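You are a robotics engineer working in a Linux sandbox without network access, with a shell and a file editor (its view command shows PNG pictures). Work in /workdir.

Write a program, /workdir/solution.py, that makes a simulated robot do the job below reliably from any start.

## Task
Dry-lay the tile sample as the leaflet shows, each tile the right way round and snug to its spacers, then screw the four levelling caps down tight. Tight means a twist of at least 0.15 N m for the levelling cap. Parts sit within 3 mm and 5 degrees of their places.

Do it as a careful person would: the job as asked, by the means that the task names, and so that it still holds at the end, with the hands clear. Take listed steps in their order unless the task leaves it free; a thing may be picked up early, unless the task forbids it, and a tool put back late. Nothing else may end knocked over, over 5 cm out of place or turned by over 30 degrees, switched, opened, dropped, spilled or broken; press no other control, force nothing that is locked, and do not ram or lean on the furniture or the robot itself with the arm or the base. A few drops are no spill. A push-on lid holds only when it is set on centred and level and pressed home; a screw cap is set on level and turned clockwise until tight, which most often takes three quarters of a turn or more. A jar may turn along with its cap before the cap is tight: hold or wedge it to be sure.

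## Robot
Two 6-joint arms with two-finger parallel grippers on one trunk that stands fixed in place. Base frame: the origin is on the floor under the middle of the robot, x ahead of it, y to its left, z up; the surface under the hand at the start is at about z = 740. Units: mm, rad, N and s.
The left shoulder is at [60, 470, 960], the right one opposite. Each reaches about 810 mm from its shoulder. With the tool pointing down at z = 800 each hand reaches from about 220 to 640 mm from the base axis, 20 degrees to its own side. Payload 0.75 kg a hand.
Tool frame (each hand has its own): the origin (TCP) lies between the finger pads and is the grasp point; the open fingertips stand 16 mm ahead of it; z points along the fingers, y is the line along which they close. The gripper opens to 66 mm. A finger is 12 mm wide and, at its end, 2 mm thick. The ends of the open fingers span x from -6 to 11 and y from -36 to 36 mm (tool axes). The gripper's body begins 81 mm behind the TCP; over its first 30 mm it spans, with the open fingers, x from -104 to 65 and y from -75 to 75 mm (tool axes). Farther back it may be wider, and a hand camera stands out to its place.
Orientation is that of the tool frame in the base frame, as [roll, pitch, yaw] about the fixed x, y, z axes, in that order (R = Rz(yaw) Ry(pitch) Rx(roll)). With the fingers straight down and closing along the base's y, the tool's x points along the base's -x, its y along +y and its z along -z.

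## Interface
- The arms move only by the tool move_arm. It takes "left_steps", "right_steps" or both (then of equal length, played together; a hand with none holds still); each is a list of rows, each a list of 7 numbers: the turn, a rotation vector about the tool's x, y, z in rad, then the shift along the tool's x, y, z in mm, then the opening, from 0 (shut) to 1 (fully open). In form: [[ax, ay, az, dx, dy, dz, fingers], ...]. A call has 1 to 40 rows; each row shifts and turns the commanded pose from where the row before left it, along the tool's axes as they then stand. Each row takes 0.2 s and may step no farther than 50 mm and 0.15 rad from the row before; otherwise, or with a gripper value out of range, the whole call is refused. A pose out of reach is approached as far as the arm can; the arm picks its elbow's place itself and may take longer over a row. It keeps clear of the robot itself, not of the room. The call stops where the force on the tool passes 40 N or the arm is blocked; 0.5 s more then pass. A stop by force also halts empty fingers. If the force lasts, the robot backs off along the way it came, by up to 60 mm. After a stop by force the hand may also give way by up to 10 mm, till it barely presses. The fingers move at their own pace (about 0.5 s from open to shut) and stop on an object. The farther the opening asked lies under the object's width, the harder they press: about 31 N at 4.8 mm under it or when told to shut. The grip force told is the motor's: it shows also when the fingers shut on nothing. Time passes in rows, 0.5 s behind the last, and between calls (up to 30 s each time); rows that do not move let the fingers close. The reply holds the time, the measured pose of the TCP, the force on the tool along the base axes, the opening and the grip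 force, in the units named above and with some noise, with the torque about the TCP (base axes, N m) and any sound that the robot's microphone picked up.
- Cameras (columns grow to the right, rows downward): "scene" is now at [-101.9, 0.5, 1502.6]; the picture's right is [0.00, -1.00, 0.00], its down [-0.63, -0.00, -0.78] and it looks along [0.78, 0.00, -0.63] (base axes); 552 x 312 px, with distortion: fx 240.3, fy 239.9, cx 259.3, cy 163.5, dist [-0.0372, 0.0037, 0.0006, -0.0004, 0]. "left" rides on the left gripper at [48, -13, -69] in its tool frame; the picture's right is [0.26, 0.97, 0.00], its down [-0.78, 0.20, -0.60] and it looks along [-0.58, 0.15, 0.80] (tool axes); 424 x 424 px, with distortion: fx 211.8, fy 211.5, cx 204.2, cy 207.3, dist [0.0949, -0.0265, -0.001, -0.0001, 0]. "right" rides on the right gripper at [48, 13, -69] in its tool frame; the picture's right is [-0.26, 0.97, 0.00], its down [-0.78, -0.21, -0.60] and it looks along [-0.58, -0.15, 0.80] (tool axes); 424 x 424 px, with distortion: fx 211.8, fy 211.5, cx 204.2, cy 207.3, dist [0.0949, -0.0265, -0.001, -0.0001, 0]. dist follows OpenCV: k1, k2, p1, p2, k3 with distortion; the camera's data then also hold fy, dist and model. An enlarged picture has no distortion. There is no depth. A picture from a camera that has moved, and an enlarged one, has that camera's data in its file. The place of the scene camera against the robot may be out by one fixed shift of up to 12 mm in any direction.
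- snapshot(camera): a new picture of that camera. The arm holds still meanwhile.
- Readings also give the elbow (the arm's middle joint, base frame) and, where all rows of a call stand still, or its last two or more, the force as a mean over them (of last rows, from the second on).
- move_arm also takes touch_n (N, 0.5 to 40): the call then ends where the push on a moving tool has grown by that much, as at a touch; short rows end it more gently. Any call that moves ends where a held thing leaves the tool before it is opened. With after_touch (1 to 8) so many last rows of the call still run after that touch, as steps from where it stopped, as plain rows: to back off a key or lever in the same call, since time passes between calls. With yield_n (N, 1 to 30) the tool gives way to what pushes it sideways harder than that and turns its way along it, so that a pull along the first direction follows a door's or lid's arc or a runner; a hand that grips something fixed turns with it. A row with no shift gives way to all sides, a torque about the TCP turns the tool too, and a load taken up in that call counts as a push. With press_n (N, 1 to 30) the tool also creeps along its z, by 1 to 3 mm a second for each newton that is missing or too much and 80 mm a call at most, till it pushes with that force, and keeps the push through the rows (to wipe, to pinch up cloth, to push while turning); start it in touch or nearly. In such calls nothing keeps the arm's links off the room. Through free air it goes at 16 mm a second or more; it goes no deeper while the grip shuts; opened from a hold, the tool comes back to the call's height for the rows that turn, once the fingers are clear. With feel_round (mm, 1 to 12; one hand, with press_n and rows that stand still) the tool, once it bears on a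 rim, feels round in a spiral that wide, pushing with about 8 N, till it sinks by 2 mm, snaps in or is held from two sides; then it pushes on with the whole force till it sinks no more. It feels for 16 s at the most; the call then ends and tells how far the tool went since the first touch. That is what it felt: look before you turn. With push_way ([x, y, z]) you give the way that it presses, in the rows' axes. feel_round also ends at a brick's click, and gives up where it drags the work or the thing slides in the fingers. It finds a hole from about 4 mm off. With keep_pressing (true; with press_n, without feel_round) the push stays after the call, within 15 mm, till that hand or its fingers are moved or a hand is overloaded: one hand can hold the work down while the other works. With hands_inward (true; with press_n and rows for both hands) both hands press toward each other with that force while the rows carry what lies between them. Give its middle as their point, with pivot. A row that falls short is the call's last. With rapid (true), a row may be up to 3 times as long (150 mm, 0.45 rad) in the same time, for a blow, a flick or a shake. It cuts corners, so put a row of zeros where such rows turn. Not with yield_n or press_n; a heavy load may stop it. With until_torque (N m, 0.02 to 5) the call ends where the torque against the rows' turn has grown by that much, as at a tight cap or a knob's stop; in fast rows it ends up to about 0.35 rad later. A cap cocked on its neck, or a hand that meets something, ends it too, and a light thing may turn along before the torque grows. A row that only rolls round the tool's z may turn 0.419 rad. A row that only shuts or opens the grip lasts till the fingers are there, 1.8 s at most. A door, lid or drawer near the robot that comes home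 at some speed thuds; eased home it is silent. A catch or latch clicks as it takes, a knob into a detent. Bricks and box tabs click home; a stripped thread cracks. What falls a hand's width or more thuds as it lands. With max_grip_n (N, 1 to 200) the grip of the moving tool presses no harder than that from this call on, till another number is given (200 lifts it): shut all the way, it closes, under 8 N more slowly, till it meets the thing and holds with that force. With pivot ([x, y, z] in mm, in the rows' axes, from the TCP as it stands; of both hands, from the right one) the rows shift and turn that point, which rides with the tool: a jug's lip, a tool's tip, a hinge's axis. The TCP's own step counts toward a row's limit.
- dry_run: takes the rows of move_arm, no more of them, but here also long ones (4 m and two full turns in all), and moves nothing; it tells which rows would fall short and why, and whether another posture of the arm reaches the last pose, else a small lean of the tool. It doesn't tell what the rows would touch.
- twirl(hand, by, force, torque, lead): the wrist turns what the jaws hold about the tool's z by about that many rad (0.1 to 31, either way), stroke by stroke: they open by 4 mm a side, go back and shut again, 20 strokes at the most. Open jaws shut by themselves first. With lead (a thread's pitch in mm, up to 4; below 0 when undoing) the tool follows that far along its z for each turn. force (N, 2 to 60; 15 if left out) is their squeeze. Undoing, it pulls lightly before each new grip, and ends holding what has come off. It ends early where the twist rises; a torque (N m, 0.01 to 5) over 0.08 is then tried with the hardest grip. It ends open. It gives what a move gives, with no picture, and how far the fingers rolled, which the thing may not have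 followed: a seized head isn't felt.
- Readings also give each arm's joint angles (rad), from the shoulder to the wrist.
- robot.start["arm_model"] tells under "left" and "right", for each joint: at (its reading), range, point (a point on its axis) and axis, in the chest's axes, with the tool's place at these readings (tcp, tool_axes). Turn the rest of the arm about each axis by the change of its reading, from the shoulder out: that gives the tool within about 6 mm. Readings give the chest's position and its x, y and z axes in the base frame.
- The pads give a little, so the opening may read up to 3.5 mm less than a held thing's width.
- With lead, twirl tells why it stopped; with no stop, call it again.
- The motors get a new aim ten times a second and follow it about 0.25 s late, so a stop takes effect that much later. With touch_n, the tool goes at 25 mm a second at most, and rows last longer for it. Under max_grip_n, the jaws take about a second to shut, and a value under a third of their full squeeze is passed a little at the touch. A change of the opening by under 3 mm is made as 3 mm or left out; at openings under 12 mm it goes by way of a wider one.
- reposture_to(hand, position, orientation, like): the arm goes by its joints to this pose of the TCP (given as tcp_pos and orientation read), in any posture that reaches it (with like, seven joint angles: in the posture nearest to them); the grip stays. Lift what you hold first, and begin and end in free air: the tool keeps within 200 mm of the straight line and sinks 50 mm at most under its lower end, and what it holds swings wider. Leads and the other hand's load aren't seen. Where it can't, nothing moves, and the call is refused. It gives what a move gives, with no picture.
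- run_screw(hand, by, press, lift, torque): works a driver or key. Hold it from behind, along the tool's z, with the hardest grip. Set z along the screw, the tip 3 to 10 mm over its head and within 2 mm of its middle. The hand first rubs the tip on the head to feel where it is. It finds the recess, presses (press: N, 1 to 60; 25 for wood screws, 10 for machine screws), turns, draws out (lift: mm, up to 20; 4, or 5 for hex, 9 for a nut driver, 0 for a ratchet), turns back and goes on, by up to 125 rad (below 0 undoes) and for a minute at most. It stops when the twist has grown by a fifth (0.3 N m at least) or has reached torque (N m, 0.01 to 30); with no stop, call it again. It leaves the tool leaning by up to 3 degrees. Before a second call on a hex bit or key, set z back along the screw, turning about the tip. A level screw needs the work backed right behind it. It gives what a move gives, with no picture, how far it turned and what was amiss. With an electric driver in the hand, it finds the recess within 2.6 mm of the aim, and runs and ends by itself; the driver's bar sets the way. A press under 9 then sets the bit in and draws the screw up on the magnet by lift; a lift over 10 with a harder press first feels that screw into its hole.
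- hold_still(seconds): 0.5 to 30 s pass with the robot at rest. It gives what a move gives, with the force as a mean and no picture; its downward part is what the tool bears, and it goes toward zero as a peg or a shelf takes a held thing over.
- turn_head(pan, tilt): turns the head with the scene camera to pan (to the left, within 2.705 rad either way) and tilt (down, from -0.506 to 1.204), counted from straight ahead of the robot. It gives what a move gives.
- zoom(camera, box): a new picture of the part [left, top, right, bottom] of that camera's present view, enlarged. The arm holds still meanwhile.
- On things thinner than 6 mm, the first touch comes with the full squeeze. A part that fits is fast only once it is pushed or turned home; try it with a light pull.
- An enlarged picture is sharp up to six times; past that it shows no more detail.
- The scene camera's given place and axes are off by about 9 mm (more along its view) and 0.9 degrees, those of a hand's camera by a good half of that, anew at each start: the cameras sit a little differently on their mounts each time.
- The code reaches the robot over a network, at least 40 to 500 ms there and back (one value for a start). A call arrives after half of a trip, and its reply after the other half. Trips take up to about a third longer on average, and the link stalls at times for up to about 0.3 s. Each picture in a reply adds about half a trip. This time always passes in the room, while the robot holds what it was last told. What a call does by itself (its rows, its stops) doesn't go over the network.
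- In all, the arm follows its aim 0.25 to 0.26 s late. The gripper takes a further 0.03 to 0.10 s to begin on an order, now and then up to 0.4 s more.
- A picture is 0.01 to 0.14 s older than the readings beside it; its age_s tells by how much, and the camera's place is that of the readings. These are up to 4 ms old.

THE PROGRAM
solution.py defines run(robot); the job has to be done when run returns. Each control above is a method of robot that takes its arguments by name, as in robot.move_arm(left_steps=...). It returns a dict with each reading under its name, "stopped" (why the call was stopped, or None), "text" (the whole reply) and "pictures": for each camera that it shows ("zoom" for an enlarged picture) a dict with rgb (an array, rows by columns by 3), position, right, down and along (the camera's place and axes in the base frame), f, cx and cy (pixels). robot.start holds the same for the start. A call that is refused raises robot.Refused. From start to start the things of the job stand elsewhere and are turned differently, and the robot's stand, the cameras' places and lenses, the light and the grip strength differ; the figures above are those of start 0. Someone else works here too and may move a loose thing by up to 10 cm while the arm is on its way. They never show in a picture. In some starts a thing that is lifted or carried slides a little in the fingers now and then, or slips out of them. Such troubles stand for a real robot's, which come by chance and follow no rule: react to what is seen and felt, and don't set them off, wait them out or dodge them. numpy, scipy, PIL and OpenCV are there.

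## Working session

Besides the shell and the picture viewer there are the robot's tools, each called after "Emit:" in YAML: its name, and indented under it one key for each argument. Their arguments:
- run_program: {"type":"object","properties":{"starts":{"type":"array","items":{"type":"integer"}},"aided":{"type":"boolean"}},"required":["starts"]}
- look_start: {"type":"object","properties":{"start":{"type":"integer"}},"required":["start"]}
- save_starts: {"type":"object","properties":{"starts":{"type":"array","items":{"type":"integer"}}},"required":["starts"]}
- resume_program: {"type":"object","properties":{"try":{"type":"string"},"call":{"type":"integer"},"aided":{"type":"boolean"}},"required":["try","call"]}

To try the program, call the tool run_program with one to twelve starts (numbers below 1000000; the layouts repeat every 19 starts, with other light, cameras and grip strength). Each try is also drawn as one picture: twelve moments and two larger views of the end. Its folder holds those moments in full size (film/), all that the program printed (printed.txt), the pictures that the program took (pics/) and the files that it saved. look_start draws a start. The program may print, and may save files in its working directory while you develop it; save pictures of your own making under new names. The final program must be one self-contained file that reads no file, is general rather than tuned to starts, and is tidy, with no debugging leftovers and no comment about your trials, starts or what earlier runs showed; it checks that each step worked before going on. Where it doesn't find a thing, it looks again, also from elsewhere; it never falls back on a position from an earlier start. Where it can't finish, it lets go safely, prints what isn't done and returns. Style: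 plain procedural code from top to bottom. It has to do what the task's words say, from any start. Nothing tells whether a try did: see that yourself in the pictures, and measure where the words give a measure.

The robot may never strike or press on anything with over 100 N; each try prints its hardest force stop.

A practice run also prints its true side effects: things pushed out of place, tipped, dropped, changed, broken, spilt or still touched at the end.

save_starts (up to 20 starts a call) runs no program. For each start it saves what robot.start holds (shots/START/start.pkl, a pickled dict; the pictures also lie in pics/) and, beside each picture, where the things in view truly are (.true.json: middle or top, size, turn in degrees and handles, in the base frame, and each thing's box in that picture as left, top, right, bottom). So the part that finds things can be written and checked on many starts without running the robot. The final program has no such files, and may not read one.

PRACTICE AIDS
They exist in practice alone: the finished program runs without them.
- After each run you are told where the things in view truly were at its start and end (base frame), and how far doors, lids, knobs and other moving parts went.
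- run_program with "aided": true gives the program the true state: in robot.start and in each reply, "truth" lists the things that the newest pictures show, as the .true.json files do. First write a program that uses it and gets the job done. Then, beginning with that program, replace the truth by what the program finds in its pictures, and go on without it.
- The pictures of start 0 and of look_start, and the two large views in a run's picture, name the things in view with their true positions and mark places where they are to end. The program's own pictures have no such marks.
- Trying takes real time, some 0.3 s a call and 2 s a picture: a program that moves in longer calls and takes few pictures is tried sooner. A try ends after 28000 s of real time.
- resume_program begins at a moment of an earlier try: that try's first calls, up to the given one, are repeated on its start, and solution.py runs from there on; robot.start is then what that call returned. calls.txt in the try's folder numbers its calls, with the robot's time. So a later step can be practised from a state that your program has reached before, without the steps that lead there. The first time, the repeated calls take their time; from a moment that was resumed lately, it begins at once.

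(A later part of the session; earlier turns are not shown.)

```bash
cd /workdir && ls && wc -l src/*.py && cat src/a_geom.py src/c_arm.py
```

```text
build.sh
dev
kd.pkl
list.py
m1.png
m2.png
pics
q1.py
runs
shots
solution.py
src
src_v1
start0
t.png
t1.png
t2.png
t3.png
  152 src/a_geom.py
  266 src/b_vision.py
  318 src/c_arm.py
  259 src/d_look.py
  235 src/e_plan.py
   87 src/f_carry.py
  165 src/g_slide.py
   88 src/h_cap.py
   84 src/z_main.py
 1654 total
"""Dry-lays the tile sample and screws its four levelling caps down.

Lengths are in mm, angles in rad, poses are 4x4 matrices in the base frame.
"""
import collections
import functools
import itertools

import cv2
import numpy as np
from numpy.linalg import inv, norm
from scipy.ndimage import gaussian_filter1d
from scipy.optimize import least_squares
from scipy.spatial.transform import Rotation

DEG = np.pi / 180
QUARTER = np.pi / 2
UP = np.array([0.0, 0.0, 1.0])

# The kit.
TABLE_Z = 740.0
BOARD_HALF, BOARD_Z = 130.0, 752.0
TILE_HALF, TILE_THICK, PITCH = 29.0, 16.0, 61.0
FACE_Z = BOARD_Z + TILE_THICK
SPACER_ARM, POST_RADIUS, POST_TOP, THREAD_START, THREAD_PITCH = 12.5, 4.1, 23.0, 9.0, 3.0
CAP_HEIGHT, CAP_RADIUS, FLANGE_RADIUS, FLANGE_HEIGHT, BORE_RADIUS = 28.0, 15.05, 18.0, 5.9, 4.42

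# The robot.
SIDE = {"left": -1, "right": 1}
UPPER_ARM, FOREARM, HAND, ELBOW_SET = 305.85, 300.0, 199.8, 0.196
WRIST_REACH = 599.0
FULL_OPEN = 66.0
TIP = np.array([4.4, 0.0, 15.0])
TIP_HALF_WIDTH = 5.0


# ---------------------------------------------------------------- geometry

def rot_x(a):
    c, s = np.cos(a), np.sin(a)
    return np.array([[1, 0, 0], [0, c, -s], [0, s, c]])


def rot_y(a):
    c, s = np.cos(a), np.sin(a)
    return np.array([[c, 0, s], [0, 1, 0], [-s, 0, c]])


def rot_z(a):
    c, s = np.cos(a), np.sin(a)
    return np.array([[c, -s, 0], [s, c, 0], [0, 0, 1]])


def rotvec(R):
    return Rotation.from_matrix(R[:3, :3]).as_rotvec()


def pose(R=np.eye(3), p=(0, 0, 0)):
    M = np.eye(4)
    M[:3, :3], M[:3, 3] = R, p
    return M


def shift(x, y, z):
    return pose(p=(x, y, z))


def flat(x, y, z, yaw=0.0):
    return pose(rot_z(yaw), (x, y, z))


def nudge(v):
    """The pose of a shift v[:3] and a rotation vector v[3:6]."""
    return pose(cv2.Rodrigues(np.array(v[3:6], float))[0], v[:3])


def difference(A, B):
    """The nudge that takes A to B, in A's axes."""
    D = inv(A) @ B
    return np.r_[D[:3, 3], rotvec(D)]


def apply(M, P):
    return np.asarray(P, float) @ M[:3, :3].T + M[:3, 3]


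def wrap(a):
    return (a + np.pi) % (2 * np.pi) - np.pi


def yaw_of(M):
    return np.arctan2(M[1, 0], M[0, 0])


def tilt_of(M):
    return np.arccos(np.clip(M[2, 2], -1, 1))


def leaning(heading, lean):
    """Tool axes with the fingers down, closing level, their tips leaning towards the heading."""
    return rot_z(heading) @ rot_y(-lean) @ np.diag([-1.0, 1.0, -1.0])


def tool_at(point, R, in_tool=TIP):
    """The tool pose with axes R that puts a point of the tool at a point of the room."""
    return pose(R, np.asarray(point, float) - R @ in_tool)


# ---------------------------------------------------------------- arm kinematics

def shoulder(hand):
    return np.array([60.0, -470.0 * SIDE[hand], 960.0])


def bearing(hand, point):
    d = np.asarray(point)[:2] - shoulder(hand)[:2]
    return np.arctan2(d[1], d[0])


def forward(hand, q):
    s = SIDE[hand]
    upper = rot_z(s * q[0]) @ rot_y(q[1] + ELBOW_SET - QUARTER)
    fore = rot_z(s * q[0]) @ rot_y(q[1] + q[2] - QUARTER)
    tool = fore @ rot_x(s * q[3]) @ rot_y(q[4]) @ rot_x(s * q[5])
    p = shoulder(hand) + UPPER_ARM * upper[:, 0] + FOREARM * fore[:, 0] + HAND * tool[:, 0]
    return pose(tool @ rot_y(QUARTER), p)


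def wrist_of(M):
    return M[:3, 3] - HAND * M[:3, 2]


def joints_for(hand, M):
    s = SIDE[hand]
    w = wrist_of(M) - shoulder(hand)
    d = norm(w)
    bend = np.arccos(np.clip((d * d - UPPER_ARM ** 2 - FOREARM ** 2) / (2 * UPPER_ARM * FOREARM), -1, 1))
    rise = np.arcsin(w[2] / d) + np.arctan2(FOREARM * np.sin(bend), UPPER_ARM + FOREARM * np.cos(bend))
    waist, lift, elbow = np.arctan2(w[1], w[0]), QUARTER - ELBOW_SET - rise, bend + ELBOW_SET
    W = (rot_z(waist) @ rot_y(lift + elbow - QUARTER)).T @ M[:3, :3] @ rot_y(-QUARTER)
    return np.array([s * waist, lift, elbow, s * np.arctan2(W[1, 0], -W[2, 0]),
                     np.arccos(np.clip(W[0, 0], -1, 1)), s * np.arctan2(W[0, 1], W[0, 2])])


def jacobian(hand, q, in_tool=TIP):
    """How a point of the tool shifts and the tool turns with each joint, in base axes."""
    M = forward(hand, q)
    columns = []
    for step in np.eye(6) * 1e-5:
        N = forward(hand, q + step)
        columns.append(np.r_[apply(N, in_tool) - apply(M, in_tool), rotvec(N[:3, :3] @ M[:3, :3].T)])
    return np.array(columns).T / 1e-5

# ---------------------------------------------------------------- moving an arm

# An arm's error model: joint offsets, camera shift and turn, shift of the base, bending of three joints.
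MODEL_SPREAD = np.r_[np.array([1.5, 1, 1, 3, 3, 3]) * DEG, [4] * 3, [0.45 * DEG] * 3, 20, 20, 4, [0.15 * DEG] * 3]
JOINT_RANGE = np.array([[-170, -100, 15, -170, 3, -173], [170, 69.9, 175, 170, 125, 173]]) * DEG
STIFFNESS = np.array([69, 216, 150, 30, 37, 10]) * 1000.0


class Trouble(Exception):
    """A step did not work out."""


def reading_of(reply, hand):
    return pose(Rotation.from_euler("xyz", reply[hand + "_orientation"]).as_matrix(), reply[hand + "_tcp_pos"])


def new_arm(robot, hand):
    read = reading_of(robot.start, hand)
    mount = inv(read) @ given_camera(robot.start["pictures"][hand])
    return {"robot": robot, "hand": hand, "read": read, "aim": read, "mounts": [mount], "mount": mount.copy(),
            "plain view": robot.start["pictures"][hand],
            "width": robot.start[hand + "_grip_width"], "opening": FULL_OPEN, "reply": robot.start,
            "model": np.zeros(len(MODEL_SPREAD)), "views": [], "way": np.zeros(6), "sag": np.zeros(6), "held": None}


def joint_errors(model, q):
    fore = np.sin(q[1] + q[2])
    tool = np.sin(q[1] + q[2] + q[4])
    return model[:6] + np.array([0, model[15] * 3 * (np.sin(q[1] + ELBOW_SET) - 0.8), model[16] * (2 * fore + tool - 2.3),
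                                 0, model[17] * 2 * (tool - 0.3), 0])


def true_pose(arm, read=None, model=None):
    """Where the tool truly is at a reading."""
    model = arm["model"] if model is None else model
    q = joints_for(arm["hand"], arm["read"] if read is None else read)
    return shift(*model[12:15]) @ forward(arm["hand"], q + joint_errors(model, q))


def joints_to_read(arm, M):
    """What the joints read when the tool truly is at M."""
    q = joints_for(arm["hand"], shift(*-arm["model"][12:15]) @ M)
    return q - joint_errors(arm["model"], q)


def can_reach(arm, M, spare=0.0):
    if not 240 < norm(wrist_of(M) - arm["model"][12:15] - shoulder(arm["hand"])) < WRIST_REACH - spare:
        return False
    q = joints_to_read(arm, M) / DEG
    return q[1] < 69 and abs(q[3]) < 80 and 12 < q[4] < 118 and abs(q[5]) < 166


def lead(arm, q, way):
    """How far the command has to lie beyond the joints to make them move the given ways against friction."""
    out = norm(forward(arm["hand"], q)[:2, 3] - shoulder(arm["hand"])[:2])
    friction = np.array([0.25, 0.1 + 0.0012 * out, 0.42, 0.15, 0.1, 0.2]) * DEG
    return arm["sag"] + np.array([0, -0.0024 * (out - 370) * DEG, 0, 0, 0, 0]) + way * friction


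def aim_for(arm, command):
    """The pose to command for these joint angles; a command beyond a joint's range would be lost track of."""
    return forward(arm["hand"], np.clip(command, *JOINT_RANGE))


def take_reply(arm, reply):
    hand = arm["hand"]
    arm.update(reply=reply, read=reading_of(reply, hand), width=reply[hand + "_grip_width"])
    if reply["stopped"]:
        arm.update(aim=arm["read"], way=np.zeros(6))
    return reply["stopped"]


def send(arm, aims, still=0, **options):
    """Commands a series of poses, as the motors read them; gives the reason if the arm was stopped."""
    rows, last = [], arm["aim"]
    for aim in aims:
        step = difference(last, aim)
        n = int(np.ceil(max(norm(step[:3]) / 48, norm(step[3:]) / 0.145, 1e-3)))
        for k in range(n):
            turned = nudge(step * k / n)[:3, :3]
            rows.append([*(step[3:] / n), *(turned.T @ step[:3] / n), arm["opening"] / FULL_OPEN])
        last = aim
    rows += [[0, 0, 0, 0, 0, 0, arm["opening"] / FULL_OPEN]] * still
    arm["aim"] = last
    for k in range(0, len(rows), 40):
        steps = {arm["hand"] + "_steps": [[float(v) for v in row] for row in rows[k:k + 40]]}
        stopped = take_reply(arm, arm["robot"].move_arm(**steps, **options))
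        if stopped:
            note("stopped", arm["hand"], stopped)  #DEV
            return stopped
    return None


def follow(arm, poses, still=0, wrench=None, **options):
    """Takes the tool through true poses, one a row, while its tip exerts a wrench (N, N mm; base axes)."""
    start = turning = joints_for(arm["hand"], arm["read"])
    aims = []
    for M in poses:
        q = joints_to_read(arm, M)
        moving = abs(q - turning) > 0.05 * DEG
        arm["way"] = np.where(moving, np.sign(q - turning), arm["way"])
        turning = np.where(moving, q, turning)
        command = q + lead(arm, q, arm["way"])
        if wrench is not None:
            command += jacobian(arm["hand"], q).T @ wrench / STIFFNESS
        aims.append(aim_for(arm, command))
    stopped = send(arm, aims, still, **options)
    if not stopped and wrench is None and still:
        lag = q - joints_for(arm["hand"], arm["read"])
        arm["sag"] += np.where((abs(q - start) > DEG) & (abs(lag) < 1.5 * DEG), 0.4 * lag, 0)
    return stopped


def eased(n):
    t = np.arange(1, n + 1) / n
    return 0.3 * t + 0.7 * t * t * (3 - 2 * t)


def straight(A, B, step=18.0, turn=0.08):
    """Poses that take the fingertips in a line from A to B."""
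    a, b = apply(A, TIP), apply(B, TIP)
    spin = difference(A, B)[3:]
    n = int(np.ceil(max(norm(b - a) / step, norm(spin) / turn, 1e-3)))
    return [tool_at(a + t * (b - a), (A @ nudge(np.r_[0, 0, 0, t * spin]))[:3, :3]) for t in eased(n)]


def miss_of(arm, goal, point=TIP):
    """Shift of a tool point and turn, in base axes, that would bring the tool to the goal."""
    M = true_pose(arm)
    return np.r_[apply(goal, point) - apply(M, point), rotvec(goal[:3, :3] @ M[:3, :3].T)]


def settle(arm, goal, level=1.0, height=1.5, angle=0.8 * DEG, point=TIP, tries=8):
    """Trims the pose till it is within the tolerances, with as few of the stiff big joints as will do."""
    hand = arm["hand"]
    weights = 1 / np.array([level, level, height, angle, angle, angle])
    for attempt in range(tries + 1):
        miss = miss_of(arm, goal, point) * weights
        if max(norm(miss[:2]), abs(miss[2]), norm(miss[3:])) < 1:
            note("  settled", attempt, miss[:3] / weights[:3], miss[3:] / weights[3:] / DEG)  #DEV
            return True
        if attempt == tries:
            break
        q = joints_for(hand, arm["read"])
        J = jacobian(hand, q, point) * weights[:, None]
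        options = []
        for used in itertools.product((False, True), repeat=3):
            used = np.r_[used, [True] * 3]
            dq = np.zeros(6)
            dq[used] = np.linalg.solve(J[:, used].T @ J[:, used] + np.eye(used.sum()) * 300, J[:, used].T @ miss)
            scatter = np.where(dq * arm["way"] < 0, 0.14, 0.07) * DEG * used * norm(J, axis=0)
            options.append((norm(J @ dq - miss) ** 2 + norm(scatter[:3]) ** 2 * 0.6, dq))
        dq = min(options, key=lambda option: option[0])[1]
        moving = abs(dq) > 0.03 * DEG
        way = np.where(moving, np.sign(dq), arm["way"])
        command = joints_for(hand, arm["aim"]) + dq * moving + 0.8 * (lead(arm, q, way) - lead(arm, q, arm["way"]))
        if attempt:
            command += np.where(stuck & (way == arm["way"]) & moving, way * 0.08 * DEG, 0)
        arm["way"] = way
        if send(arm, [aim_for(arm, command)], still=2):
            return False
        stuck = moving & ((joints_for(hand, arm["read"]) - q) * way < 0.35 * abs(dq))
    note("  not settled", miss[:3] / weights[:3], miss[3:] / weights[3:] / DEG)  #DEV
    return False


def go_to(arm, goal, step=18.0, still=2):
    """A straight move through free air."""
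    if follow(arm, straight(true_pose(arm), goal, step), still):
        raise Trouble("the %s arm was stopped: %s" % (arm["hand"], arm["reply"]["stopped"]))
    note("  go", arm["hand"], apply(goal, TIP), "miss", miss_of(arm, goal)[:3])  #DEV


def set_fingers(arm, opening, still=3):
    arm["opening"] = float(np.clip(opening, 0, FULL_OPEN))
    send(arm, [], still)
    return arm["width"]


def swing(hand, A, B):
    """Poses from A to B that stay within reach and within the wrist's range, and keep a held thing level."""
    ends = []
    for M in (A, B):
        heading = np.arctan2(-M[0, 1], M[1, 1])
        lean = np.arctan2(M[:3, 2] @ rot_z(heading)[:, 0], -M[2, 2])
        w = wrist_of(M) - shoulder(hand)
        waist = np.arctan2(w[1], w[0])
        ends.append(np.r_[waist, np.hypot(w[0], w[1]), M[2, 3], wrap(heading - waist), lean,
                          rotvec(leaning(heading, lean).T @ M[:3, :3])])
    change = ends[1] - ends[0]
    turn = max(abs(change[0] + change[3]) + abs(change[4]), 1.3 * abs(change[3]))
    poses = []
    for t in eased(int(np.ceil(max(norm(B[:3, 3] - A[:3, 3]) / 24, turn / 0.1, 2)))):
        waist, out, z, heading, lean, *rest = ends[0] + t * change
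        R = leaning(waist + heading, lean) @ nudge(np.r_[0, 0, 0, rest])[:3, :3]
        height = z - HAND * R[2, 2] - shoulder(hand)[2]
        out = min(out, np.sqrt((WRIST_REACH + 2) ** 2 - height ** 2))
        poses.append(pose(R, shoulder(hand) + rot_z(waist) @ (out, 0, height) + HAND * R[:, 2]))
    return poses


# ---------------------------------------------------------------- keeping clear

def finger_outline(width, side, depth=66.0):
    """Points on the surface of one wedge-shaped finger, in the tool's frame."""
    back = np.arange(0, depth, 4.0)
    half, thick = TIP_HALF_WIDTH + 0.36 * back, 2 + 0.36 * back
    return np.vstack([np.c_[TIP[0] + u * half, side * (width / 2 + v * thick), TIP[2] - back]
                      for u, v in ((-1, 0), (-1, 1), (1, 0), (1, 1), (1, 0.5), (0, 0), (0, 1))])


@functools.lru_cache(maxsize=64)
def hand_balls(hand, width):
    """The hand as balls (x, y, z, radius) in the tool's frame: fingers, camera, bracket, wrist and rail."""
    fingers = np.vstack([finger_outline(width, side) for side in (-1, 1)])
    balls = [(54, 14 * SIDE[hand], -77, 17), (40, 8 * SIDE[hand], -85, 8), (-80, 0, -130, 36), (0, 0, -170, 50)]
    balls += [(x, y, -92, 14) for x in (-12, 24) for y in range(-66, 67, 22)]
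    balls += [(x, side * (width / 2 + y), -58, 12) for x in (-10, 22) for y in (8, 18) for side in (-1, 1)]
    return np.vstack([np.c_[fingers, np.zeros(len(fingers))], balls])


@functools.lru_cache(maxsize=4)
def part_balls(kind):
    """The lower outline of a part as balls in its own frame."""
    if kind == "cap":
        a = np.arange(12) * np.pi / 6
        return np.c_[FLANGE_RADIUS * np.cos(a), FLANGE_RADIUS * np.sin(a), 0 * a - CAP_HEIGHT, 0 * a]
    steps = np.linspace(-TILE_HALF, TILE_HALF, 9)
    return np.array([(x, y, -TILE_THICK, 0) for x in steps for y in steps])


def moved_balls(M, balls):
    return np.c_[apply(M, balls[:, :3]), balls[:, 3]]


def prism(M, half_x, half_y, rounding=0.0):
    return M[0, 3], M[1, 3], M[2, 3], yaw_of(M), half_x, half_y, rounding


def spacers(job):
    prisms = []
    for k in range(4):
        M = job["board"] @ flat(0, 0, 0, k * QUARTER) @ shift(PITCH / 2, PITCH / 2, 0)
        low = M @ shift(0, 0, -5)
        prisms += [prism(M @ shift(0, 0, POST_TOP), 0, 0, POST_RADIUS), prism(low, SPACER_ARM, 1.5), prism(low, 1.5, SPACER_ARM)]
    return prisms


def part_prisms(part):
    M = part["pose"]
    if part["kind"] == "cap":
        return [prism(M, 0, 0, CAP_RADIUS), prism(M @ shift(0, 0, FLANGE_HEIGHT - CAP_HEIGHT), 0, 0, FLANGE_RADIUS)]
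    return [prism(M, TILE_HALF, TILE_HALF)]


def obstacles(job, without=None, above=0.0):
    """All that stands higher than a level, as upright prisms: top centre, yaw, half sizes and rounding."""
    board = job["board"]
    prisms = spacers(job) + [prism(board, TILE_HALF, TILE_HALF), prism(board @ shift(0, 0, -TILE_THICK), BOARD_HALF, BOARD_HALF)]
    for part in job["parts"]:
        if part is not without:
            prisms += part_prisms(part)
    return np.array([p for p in prisms if p[2] > above + 5])


def distances(balls, prisms):
    """Level distance and height of each ball's centre from each prism."""
    dx, dy = balls[:, None, 0] - prisms[:, 0], balls[:, None, 1] - prisms[:, 1]
    c, s = np.cos(prisms[:, 3]), np.sin(prisms[:, 3])
    x, y = abs(c * dx + s * dy) - prisms[:, 4], abs(c * dy - s * dx) - prisms[:, 5]
    level = np.hypot(np.maximum(x, 0), np.maximum(y, 0)) + np.minimum(np.maximum(x, y), 0) - prisms[:, 6]
    return level, balls[:, None, 2] - prisms[:, 2]


def clearance(balls, prisms):
    level, above = distances(balls, prisms)
    gap = np.hypot(np.maximum(level, 0), np.maximum(above, 0)) + np.minimum(np.maximum(level, above), 0)
    return (gap - balls[:, None, 3]).min()


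def rise_needed(balls, prisms, beside, over):
    level, above = distances(balls, prisms)
    return np.where(level - balls[:, None, 3] < beside, over + balls[:, None, 3] - above, -1e3).max()


def travel(job, arm, goal, still=2):
    """Takes the hand, with what it holds, up, across and down to the goal, clear of all that stands about."""
    start = true_pose(arm)
    balls = hand_balls(arm["hand"], arm["width"])
    held = arm["held"]
    if held:
        balls = np.vstack([balls, moved_balls(held["in_tool"], part_balls(held["kind"]))])
    prisms = np.vstack([obstacles(job, held), prism(shift(0, 0, TABLE_Z + CAP_HEIGHT - 6), 5e3, 5e3)])
    across = [start] + swing(arm["hand"], start, goal)
    lifts = np.array([max(0.0, rise_needed(moved_balls(M, balls), prisms, 22, 14 if held else 24)) for M in across])
    heights = np.array([M[2, 3] for M in across]) + lifts
    heights = np.minimum(np.maximum.accumulate(heights), np.maximum.accumulate(heights[::-1])[::-1])
    heights = np.max([np.r_[heights[1:], heights[-1]], heights, np.r_[heights[0], heights[:-1]]], axis=0)
    across = [shift(0, 0, z - M[2, 3]) @ M for M, z in zip(across, heights)]
    path = straight(start, across[0], 14) + across[1:] + straight(across[-1], goal, 14)
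    if follow(arm, path, still):
        raise Trouble("the %s arm was stopped: %s" % (arm["hand"], arm["reply"]["stopped"]))
    note("  travel", arm["hand"], apply(goal, TIP), "miss", miss_of(arm, goal)[:3], "rows", len(path))  #DEV


def park(job, arm):
    """Takes the hand out of the head camera's view of the table and out of the other hand's way."""
    goal = pose(leaning(0.0, 0.0), (310, -470 * SIDE[arm["hand"]], 960))
    if norm(true_pose(arm)[:3, 3] - goal[:3, 3]) > 60:
        travel(job, arm, goal, still=0)
        aim = arm["aim"]
        note("  park lag", (joints_for(arm["hand"], aim) - joints_for(arm["hand"], arm["read"])) / DEG)  #DEV
        take_reply(arm, job["robot"].reposture_to(
            hand=arm["hand"], position=aim[:3, 3].tolist(), like=arm["reply"][arm["hand"] + "_joint angles"],
            orientation=Rotation.from_matrix(aim[:3, :3]).as_euler("xyz").tolist()))
        arm["way"] = np.zeros(6)
```

```bash
cd /workdir && cat src/b_vision.py
```

```text
# ---------------------------------------------------------------- what the parts look like

COLOURS = {"teal": (62, 104, 98), "cream": (212, 188, 156), "yellow": (215, 155, 52), "red": (166, 79, 54),
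           "board": (150, 158, 130), "screw": (48, 46, 42), "wood": (140, 108, 78), "side": (70, 76, 58),
           "cap": (195, 48, 42), "cap side": (115, 24, 20), "bore": (50, 12, 10)}
RINGS = ((74.0, "teal", "cream"), (78.25, "cream", "teal"), (83.25, "teal", "cream"))
STARS = ((70.25, 18.08, "cream", "teal"), (60.2, 14.15, "yellow", "cream"))
FANS = ((13.2, "teal", "cream"), (20.28, "cream", "red"), (34.27, "red", "cream"))
DOT_RADIUS, SCREW_AT, SCREW_RADIUS = 13.17, 118.3, 3.8
HOME = {"centre": (0, 0), "edge": (PITCH, 0), "corner": (PITCH, PITCH)}


def log_colour(rgb):
    return np.log(np.asarray(rgb, np.float32) + 8)


def marks(points, tangents, left, right):
    """Rows of point, tangent and log colour step from left to right; no right means 'less red'."""
    step = log_colour(COLOURS[right]) - log_colour(COLOURS[left]) if right else np.array([-0.6, 0.3, 0.3])
    n = len(points)
    return np.c_[points, tangents, np.tile(step, (n, 1)), np.full(n, right is None)]


def line_marks(a, b, left, right, n):
    a, b = np.array(a, float), np.array(b, float)
    return marks(a + (np.arange(n)[:, None] + 0.5) / n * (b - a), np.tile((b - a) / norm(b - a), (n, 1)), left, right)


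def arc_marks(centre, radius, start, end, inside, outside, n):
    a = (start + (end - start) * (np.arange(n) + 0.5) / n) * DEG
    return marks(np.array(centre) + radius * np.c_[np.cos(a), np.sin(a), 0 * a],
                 np.c_[-np.sin(a), np.cos(a), 0 * a], inside, outside)


def moved_marks(M, E):
    return np.c_[apply(M, E[:, :3]), E[:, 3:6] @ M[:3, :3].T, E[:, 6:]]


def star_marks(origin, start, end, n):
    rows = []
    for tip, notch, inside, outside in STARS:
        a, b = (np.array([x - origin, notch * (tip - x) / (tip - notch), 0])
                for x in (max(start, notch + 1.5), min(end, tip - 5)))
        rows += [line_marks(b, a, inside, outside, n), line_marks(a * (1, -1, 1), b * (1, -1, 1), inside, outside, n)]
    return rows


def board_marks():
    rim, low = BOARD_HALF, -TILE_THICK
    quarter = np.vstack(star_marks(0, 0, 27.5, 6) + [
        arc_marks((0, 0, 0), DOT_RADIUS, 0, 90, "red", "yellow", 8),
        arc_marks((SCREW_AT, SCREW_AT, low + 0.35), SCREW_RADIUS, 0, 360, "screw", "board", 10),
        line_marks((rim, 4 - rim, low), (rim, rim - 4, low), "board", "wood", 22),
        line_marks((rim, 4 - rim, low), (rim, rim - 4, low), "board", "side", 14)])
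    return np.vstack([moved_marks(flat(0, 0, 0, k * QUARTER), quarter) for k in range(4)])


# A tile's frame is at the middle of its face; x points out of the pattern, for a corner tile y as well.
MARKS = {
    "centre": board_marks(),
    "edge": np.vstack(star_marks(PITCH, 33.5, 99, 12)
                      + [arc_marks((-PITCH, 0, 0), r, -18.5, 18.5, a, b, 20) for r, a, b in RINGS]),
    "corner": np.vstack([arc_marks((-PITCH, -PITCH, 0), r, 27, 63, a, b, 18) for r, a, b in RINGS]
                        + [arc_marks((TILE_HALF, TILE_HALF, 0), r, 188, 262, a, b, int(0.7 * r)) for r, a, b in FANS]),
}


def cap_marks(seen_from):
    """Edges of a cap, whose frame is at the middle of its top, as seen from a point given in that frame."""
    low, ledge = -CAP_HEIGHT, FLANGE_HEIGHT - CAP_HEIGHT
    side = np.arccos(min(1.0, CAP_RADIUS / max(norm(seen_from[:2]), 1e-6)))
    near = min(side / DEG, 75.0)
    rows = [arc_marks((0, 0, 0), CAP_RADIUS, -near, near, "cap", "cap side", 20),
            arc_marks((0, 0, 0), CAP_RADIUS, 105, 255, "cap", None, 20),
            arc_marks((0, 0, 0), BORE_RADIUS, 0, 360, "bore", "cap", 16),
            arc_marks((0, 0, low), FLANGE_RADIUS, -near, near, "cap", None, 24),
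            arc_marks((0, 0, ledge), FLANGE_RADIUS, -near, near, "cap", "cap side", 20)]
    x, y = CAP_RADIUS * np.cos(side), CAP_RADIUS * np.sin(side)
    rows += [line_marks((x, y, -12), (x, y, -1), "cap", None, 6), line_marks((x, -y, -1), (x, -y, -12), "cap", None, 6)]
    return moved_marks(flat(0, 0, 0, np.arctan2(seen_from[1], seen_from[0])), np.vstack(rows))


def pattern(x, y):
    """The colours of the finished sample at points counted from its middle."""
    rgb = np.empty(x.shape + (3,), np.float32)
    rgb[:] = COLOURS["cream"]
    far, near = np.maximum(abs(x), abs(y)), np.minimum(abs(x), abs(y))
    for r, inside, _ in RINGS[::-1]:
        rgb[np.hypot(x, y) < r] = COLOURS[inside]
    for r, inside, _ in FANS[::-1]:
        rgb[np.hypot(far - PITCH - TILE_HALF, near - PITCH - TILE_HALF) < r] = COLOURS[inside]
    for tip, notch, inside, _ in STARS:
        rgb[near < notch * (tip - far) / (tip - notch)] = COLOURS[inside]
    rgb[np.hypot(x, y) < DOT_RADIUS] = COLOURS["red"]
    return rgb


# ---------------------------------------------------------------- measuring in pictures

def given_camera(pic):
    u, _, v = np.linalg.svd(np.c_[pic["right"], pic["down"], pic["along"]])
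    return pose(u @ v, pic["position"])


def project(pic, P):
    """Pixels of points given in the camera's frame."""
    z = np.maximum(P[..., 2], 1e-3)
    x, y = P[..., 0] / z, P[..., 1] / z
    if pic.get("dist") is not None:
        k1, k2, p1, p2, k3 = pic["dist"]
        r2 = np.minimum(x * x + y * y, 3.0)
        g = 1 + r2 * (k1 + r2 * (k2 + r2 * k3))
        x, y = x * g + 2 * p1 * x * y + p2 * (r2 + 2 * x * x), y * g + p1 * (r2 + 2 * y * y) + 2 * p2 * x * y
    return np.stack([pic["cx"] + pic["f"] * x, pic["cy"] + pic.get("fy", pic["f"]) * y], -1)


def sample(pic, uv, border=cv2.BORDER_REPLICATE):
    uv = np.clip(uv, -1e4, 1e4).astype(np.float32)
    return cv2.remap(pic["rgb"].astype(np.float32), uv[..., 0], uv[..., 1], cv2.INTER_LINEAR, borderMode=border)


def in_sight(pic, P, uv):
    """Which points, given in the camera's frame and as pixels, are in the picture and not behind a finger."""
    rows, columns = pic["rgb"].shape[:2]
    inside = (uv > 3).all(1) & (uv < (columns - 4, rows - 4)).all(1) & (P[:, 2] > 0.55 * norm(P, axis=1))
    if "hidden" in pic:
        u, v = np.round(uv[inside]).astype(int).T
        inside[inside] = pic["hidden"][v, u] == 0
    return inside


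def find_edges(pic, M, E, reach):
    """Seeks each mark of a model at pose M (camera frame) across its edge; gives hit, pixel and normal."""
    P = apply(M, E[:, :3])
    uv = project(pic, P)
    t = project(pic, P + 0.1 * E[:, 3:6] @ M[:3, :3].T) - uv
    t /= norm(t, axis=1, keepdims=True) + 1e-12
    n = np.c_[-t[:, 1], t[:, 0]]
    s = np.arange(-2 * (int(reach) + 4), 2 * (int(reach) + 4) + 1) / 2
    across = uv[:, None] + s[None, :, None] * n[:, None]
    profile = sum(sample(pic, across + k * t[:, None]) for k in (-1, 0, 1)) / 3
    logs = log_colour(profile)
    step = np.zeros_like(logs)
    step[:, 3:-3] = logs[:, 6:] - logs[:, :-6]
    hue_only = E[:, 9] > 0
    step[hue_only] -= step[hue_only].mean(2, keepdims=True)
    size = norm(E[:, 6:9], axis=1)[:, None]
    along = (step * E[:, None, 6:9]).sum(2) / size
    slope = norm(gaussian_filter1d(profile, 1.5, axis=1, order=1), axis=2)
    ok = np.zeros(slope.shape, bool)
    ok[:, 1:-1] = (slope[:, 1:-1] > slope[:, :-2]) & (slope[:, 1:-1] >= slope[:, 2:])
    ok &= (along > np.where(hue_only, 0.7, 0.82)[:, None] * norm(step, axis=2)) & (abs(s) <= reach)
    ok &= (along > 0.25 * size) & (along < 2.2 * size)
    i = np.arange(len(E))
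    j = np.where(ok, np.minimum(along / size, 0.7) - 0.3 * abs(s) / reach, -9).argmax(1).clip(1, len(s) - 2)
    before, peak, after = slope[i, j - 1], slope[i, j], slope[i, j + 1]
    found = uv + (s[j] + 0.25 * (before - after) / np.minimum(before - 2 * peak + after, -1e-6))[:, None] * n
    return ok[i, j] & in_sight(pic, P, found), found, n


def fit_marks(pic, camera, M, E, spread, reaches=(6, 3, 2)):
    """Moves pose M, within its spread, till its marks lie on the picture's edges.

    Gives the pose, which marks were matched, and the pose's covariance.
    """
    spread = np.maximum(np.array(spread, float), 1e-6)
    seen = inv(camera) @ M
    x = np.zeros(6)

    def misses(x, points, found, n):
        return ((project(pic, apply(seen @ nudge(x * spread), points)) - found) * n).sum(1)

    for reach in reaches:
        hit, found, n = find_edges(pic, seen @ nudge(x * spread), E, reach)
        data = E[hit, :3], found[hit], n[hit]
        for scale in (reach / 2, reach / 3, reach / 5, reach / 5):
            e = misses(x, *data)
            J = np.array([misses(x + d, *data) - e for d in np.eye(6) * 1e-3]).T / 1e-3
            w = 1 / (1 + (e / scale) ** 2) / 0.7 ** 2
            H = J.T @ (J * w[:, None]) + np.eye(6)
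            x = x - np.linalg.solve(H, J.T @ (w * e) + x)
    hit[hit] = abs(misses(x, *data)) < 0.8
    return M @ nudge(x * spread), hit, inv(H) * np.outer(spread, spread)


def plan_view(pic, camera, middle, half, scale):
    """The picture as seen from above on the level of 'middle'; rows run along y, columns along x."""
    xs, ys = (middle[k] + scale * np.arange(-int(half[k] / scale), int(half[k] / scale) + 1) for k in (0, 1))
    X, Y = np.meshgrid(xs, ys)
    P = apply(inv(camera), np.dstack([X, Y, np.full(X.shape, middle[2])]))
    return xs, ys, sample(pic, project(pic, P), cv2.BORDER_CONSTANT)


def colour_features(rgb):
    logs = log_colour(rgb)
    return np.dstack([logs[..., 0] - logs[..., 1], logs[..., 1] - logs[..., 2], 0.6 * logs[..., 1]])


def peaks(score, count, gap):
    score = score.copy()
    for _ in range(count):
        i, j = np.unravel_index(score.argmax(), score.shape)
        yield i, j, score[i, j]
        score[max(0, i - gap):i + gap + 1, max(0, j - gap):j + gap + 1] = -9


def tile_candidates(pic, camera, kind, middle, half, yaws, count, scale=1.5):
    """Likely poses of a tile, by matching its pattern in a plan view."""
    xs, ys, rgb = plan_view(pic, camera, middle, np.add(half, TILE_HALF), scale)
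    features = colour_features(rgb)
    lit = rgb.max(2) > 38
    if not lit.any():
        return []
    features[~lit] = features[lit].mean(0)
    features = cv2.GaussianBlur(features, (0, 0), 1.2 / scale)
    k = int(24 / scale)
    X, Y = np.meshgrid(*[scale * np.arange(-k, k + 1)] * 2)
    scores = []
    for yaw in yaws:
        c, s = np.cos(yaw), np.sin(yaw)
        x, y = (np.clip(v, -TILE_HALF, TILE_HALF) for v in (c * X + s * Y, c * Y - s * X))
        template = cv2.GaussianBlur(colour_features(pattern(x + HOME[kind][0], y + HOME[kind][1])), (0, 0), 1.5 / scale)
        scores.append(cv2.matchTemplate(features, template, cv2.TM_CCOEFF_NORMED))
    scores = np.array(scores)
    return [flat(xs[j + k], ys[i + k], middle[2], yaws[scores[:, i, j].argmax()])
            for i, j, value in peaks(scores.max(0), count, k) if value > 0.3]


def cap_candidates(pic, camera, middle, half, count):
    """Likely poses of upright caps, by matching their outline with what is deep red in a plan view."""
    xs, ys, rgb = plan_view(pic, camera, middle, np.add(half, 70), 1.0)
    red = (colour_features(rgb)[..., 0] > 0.95).astype(np.float32)
    poses = []
    _, labels, stats, centres = cv2.connectedComponentsWithStats(red.astype(np.uint8))
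    for label in 1 + np.argsort(-stats[1:, 4])[:count]:
        if stats[label, 4] < 250:
            break
        ray = np.r_[centres[label] + (xs[0], ys[0]), middle[2]] - camera[:3, 3]
        foot = np.clip(ray[:2] * CAP_HEIGHT / (ray[2] - CAP_HEIGHT), -42, 42)
        X, Y = np.meshgrid(*[np.arange(-60.0, 61)] * 2)
        outline = np.hypot(X - foot[0], Y - foot[1]) < FLANGE_RADIUS - 1
        for t in np.linspace(0, 1, 8):
            outline |= np.hypot(X - t * foot[0], Y - t * foot[1]) < CAP_RADIUS
        score = cv2.filter2D((labels == label).astype(np.float32), -1, outline / np.float32(outline.sum()),
                             borderType=cv2.BORDER_CONSTANT)
        n = max(1, int(round(stats[label, 4] / outline.sum())))
        poses += [flat(xs[j], ys[i], middle[2]) for i, j, _ in peaks(score, n, 28)]
    return poses


def marks_of(kind, M, camera):
    return cap_marks(apply(inv(M), camera[:3, 3])) if kind == "cap" else MARKS[kind]


def fit_part(pic, camera, kind, M, spread, reach_mm=6.0):
    """Fits a tile, a cap or the board; gives the pose, the share of its visible marks matched and the covariance."""
    pixels_per_mm = pic["f"] / max(apply(inv(camera), M[:3, 3])[2], 30.0)
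    reach = float(np.clip(reach_mm * pixels_per_mm, 3, 24))
    reaches = [r for r in (reach, reach / 2, reach / 4) if r > 2.5] + [2.5, 2]
    E = marks_of(kind, M, camera)
    M, hit, covariance = fit_marks(pic, camera, M, E, spread, reaches)
    P = apply(inv(camera) @ M, E[:, :3])
    if "dump" in globals(): dump(pic, camera, M, kind, E, hit)  #DEV
    return M, hit.sum() / max(in_sight(pic, P, project(pic, P)).sum(), 0.5 * len(E)), covariance
```

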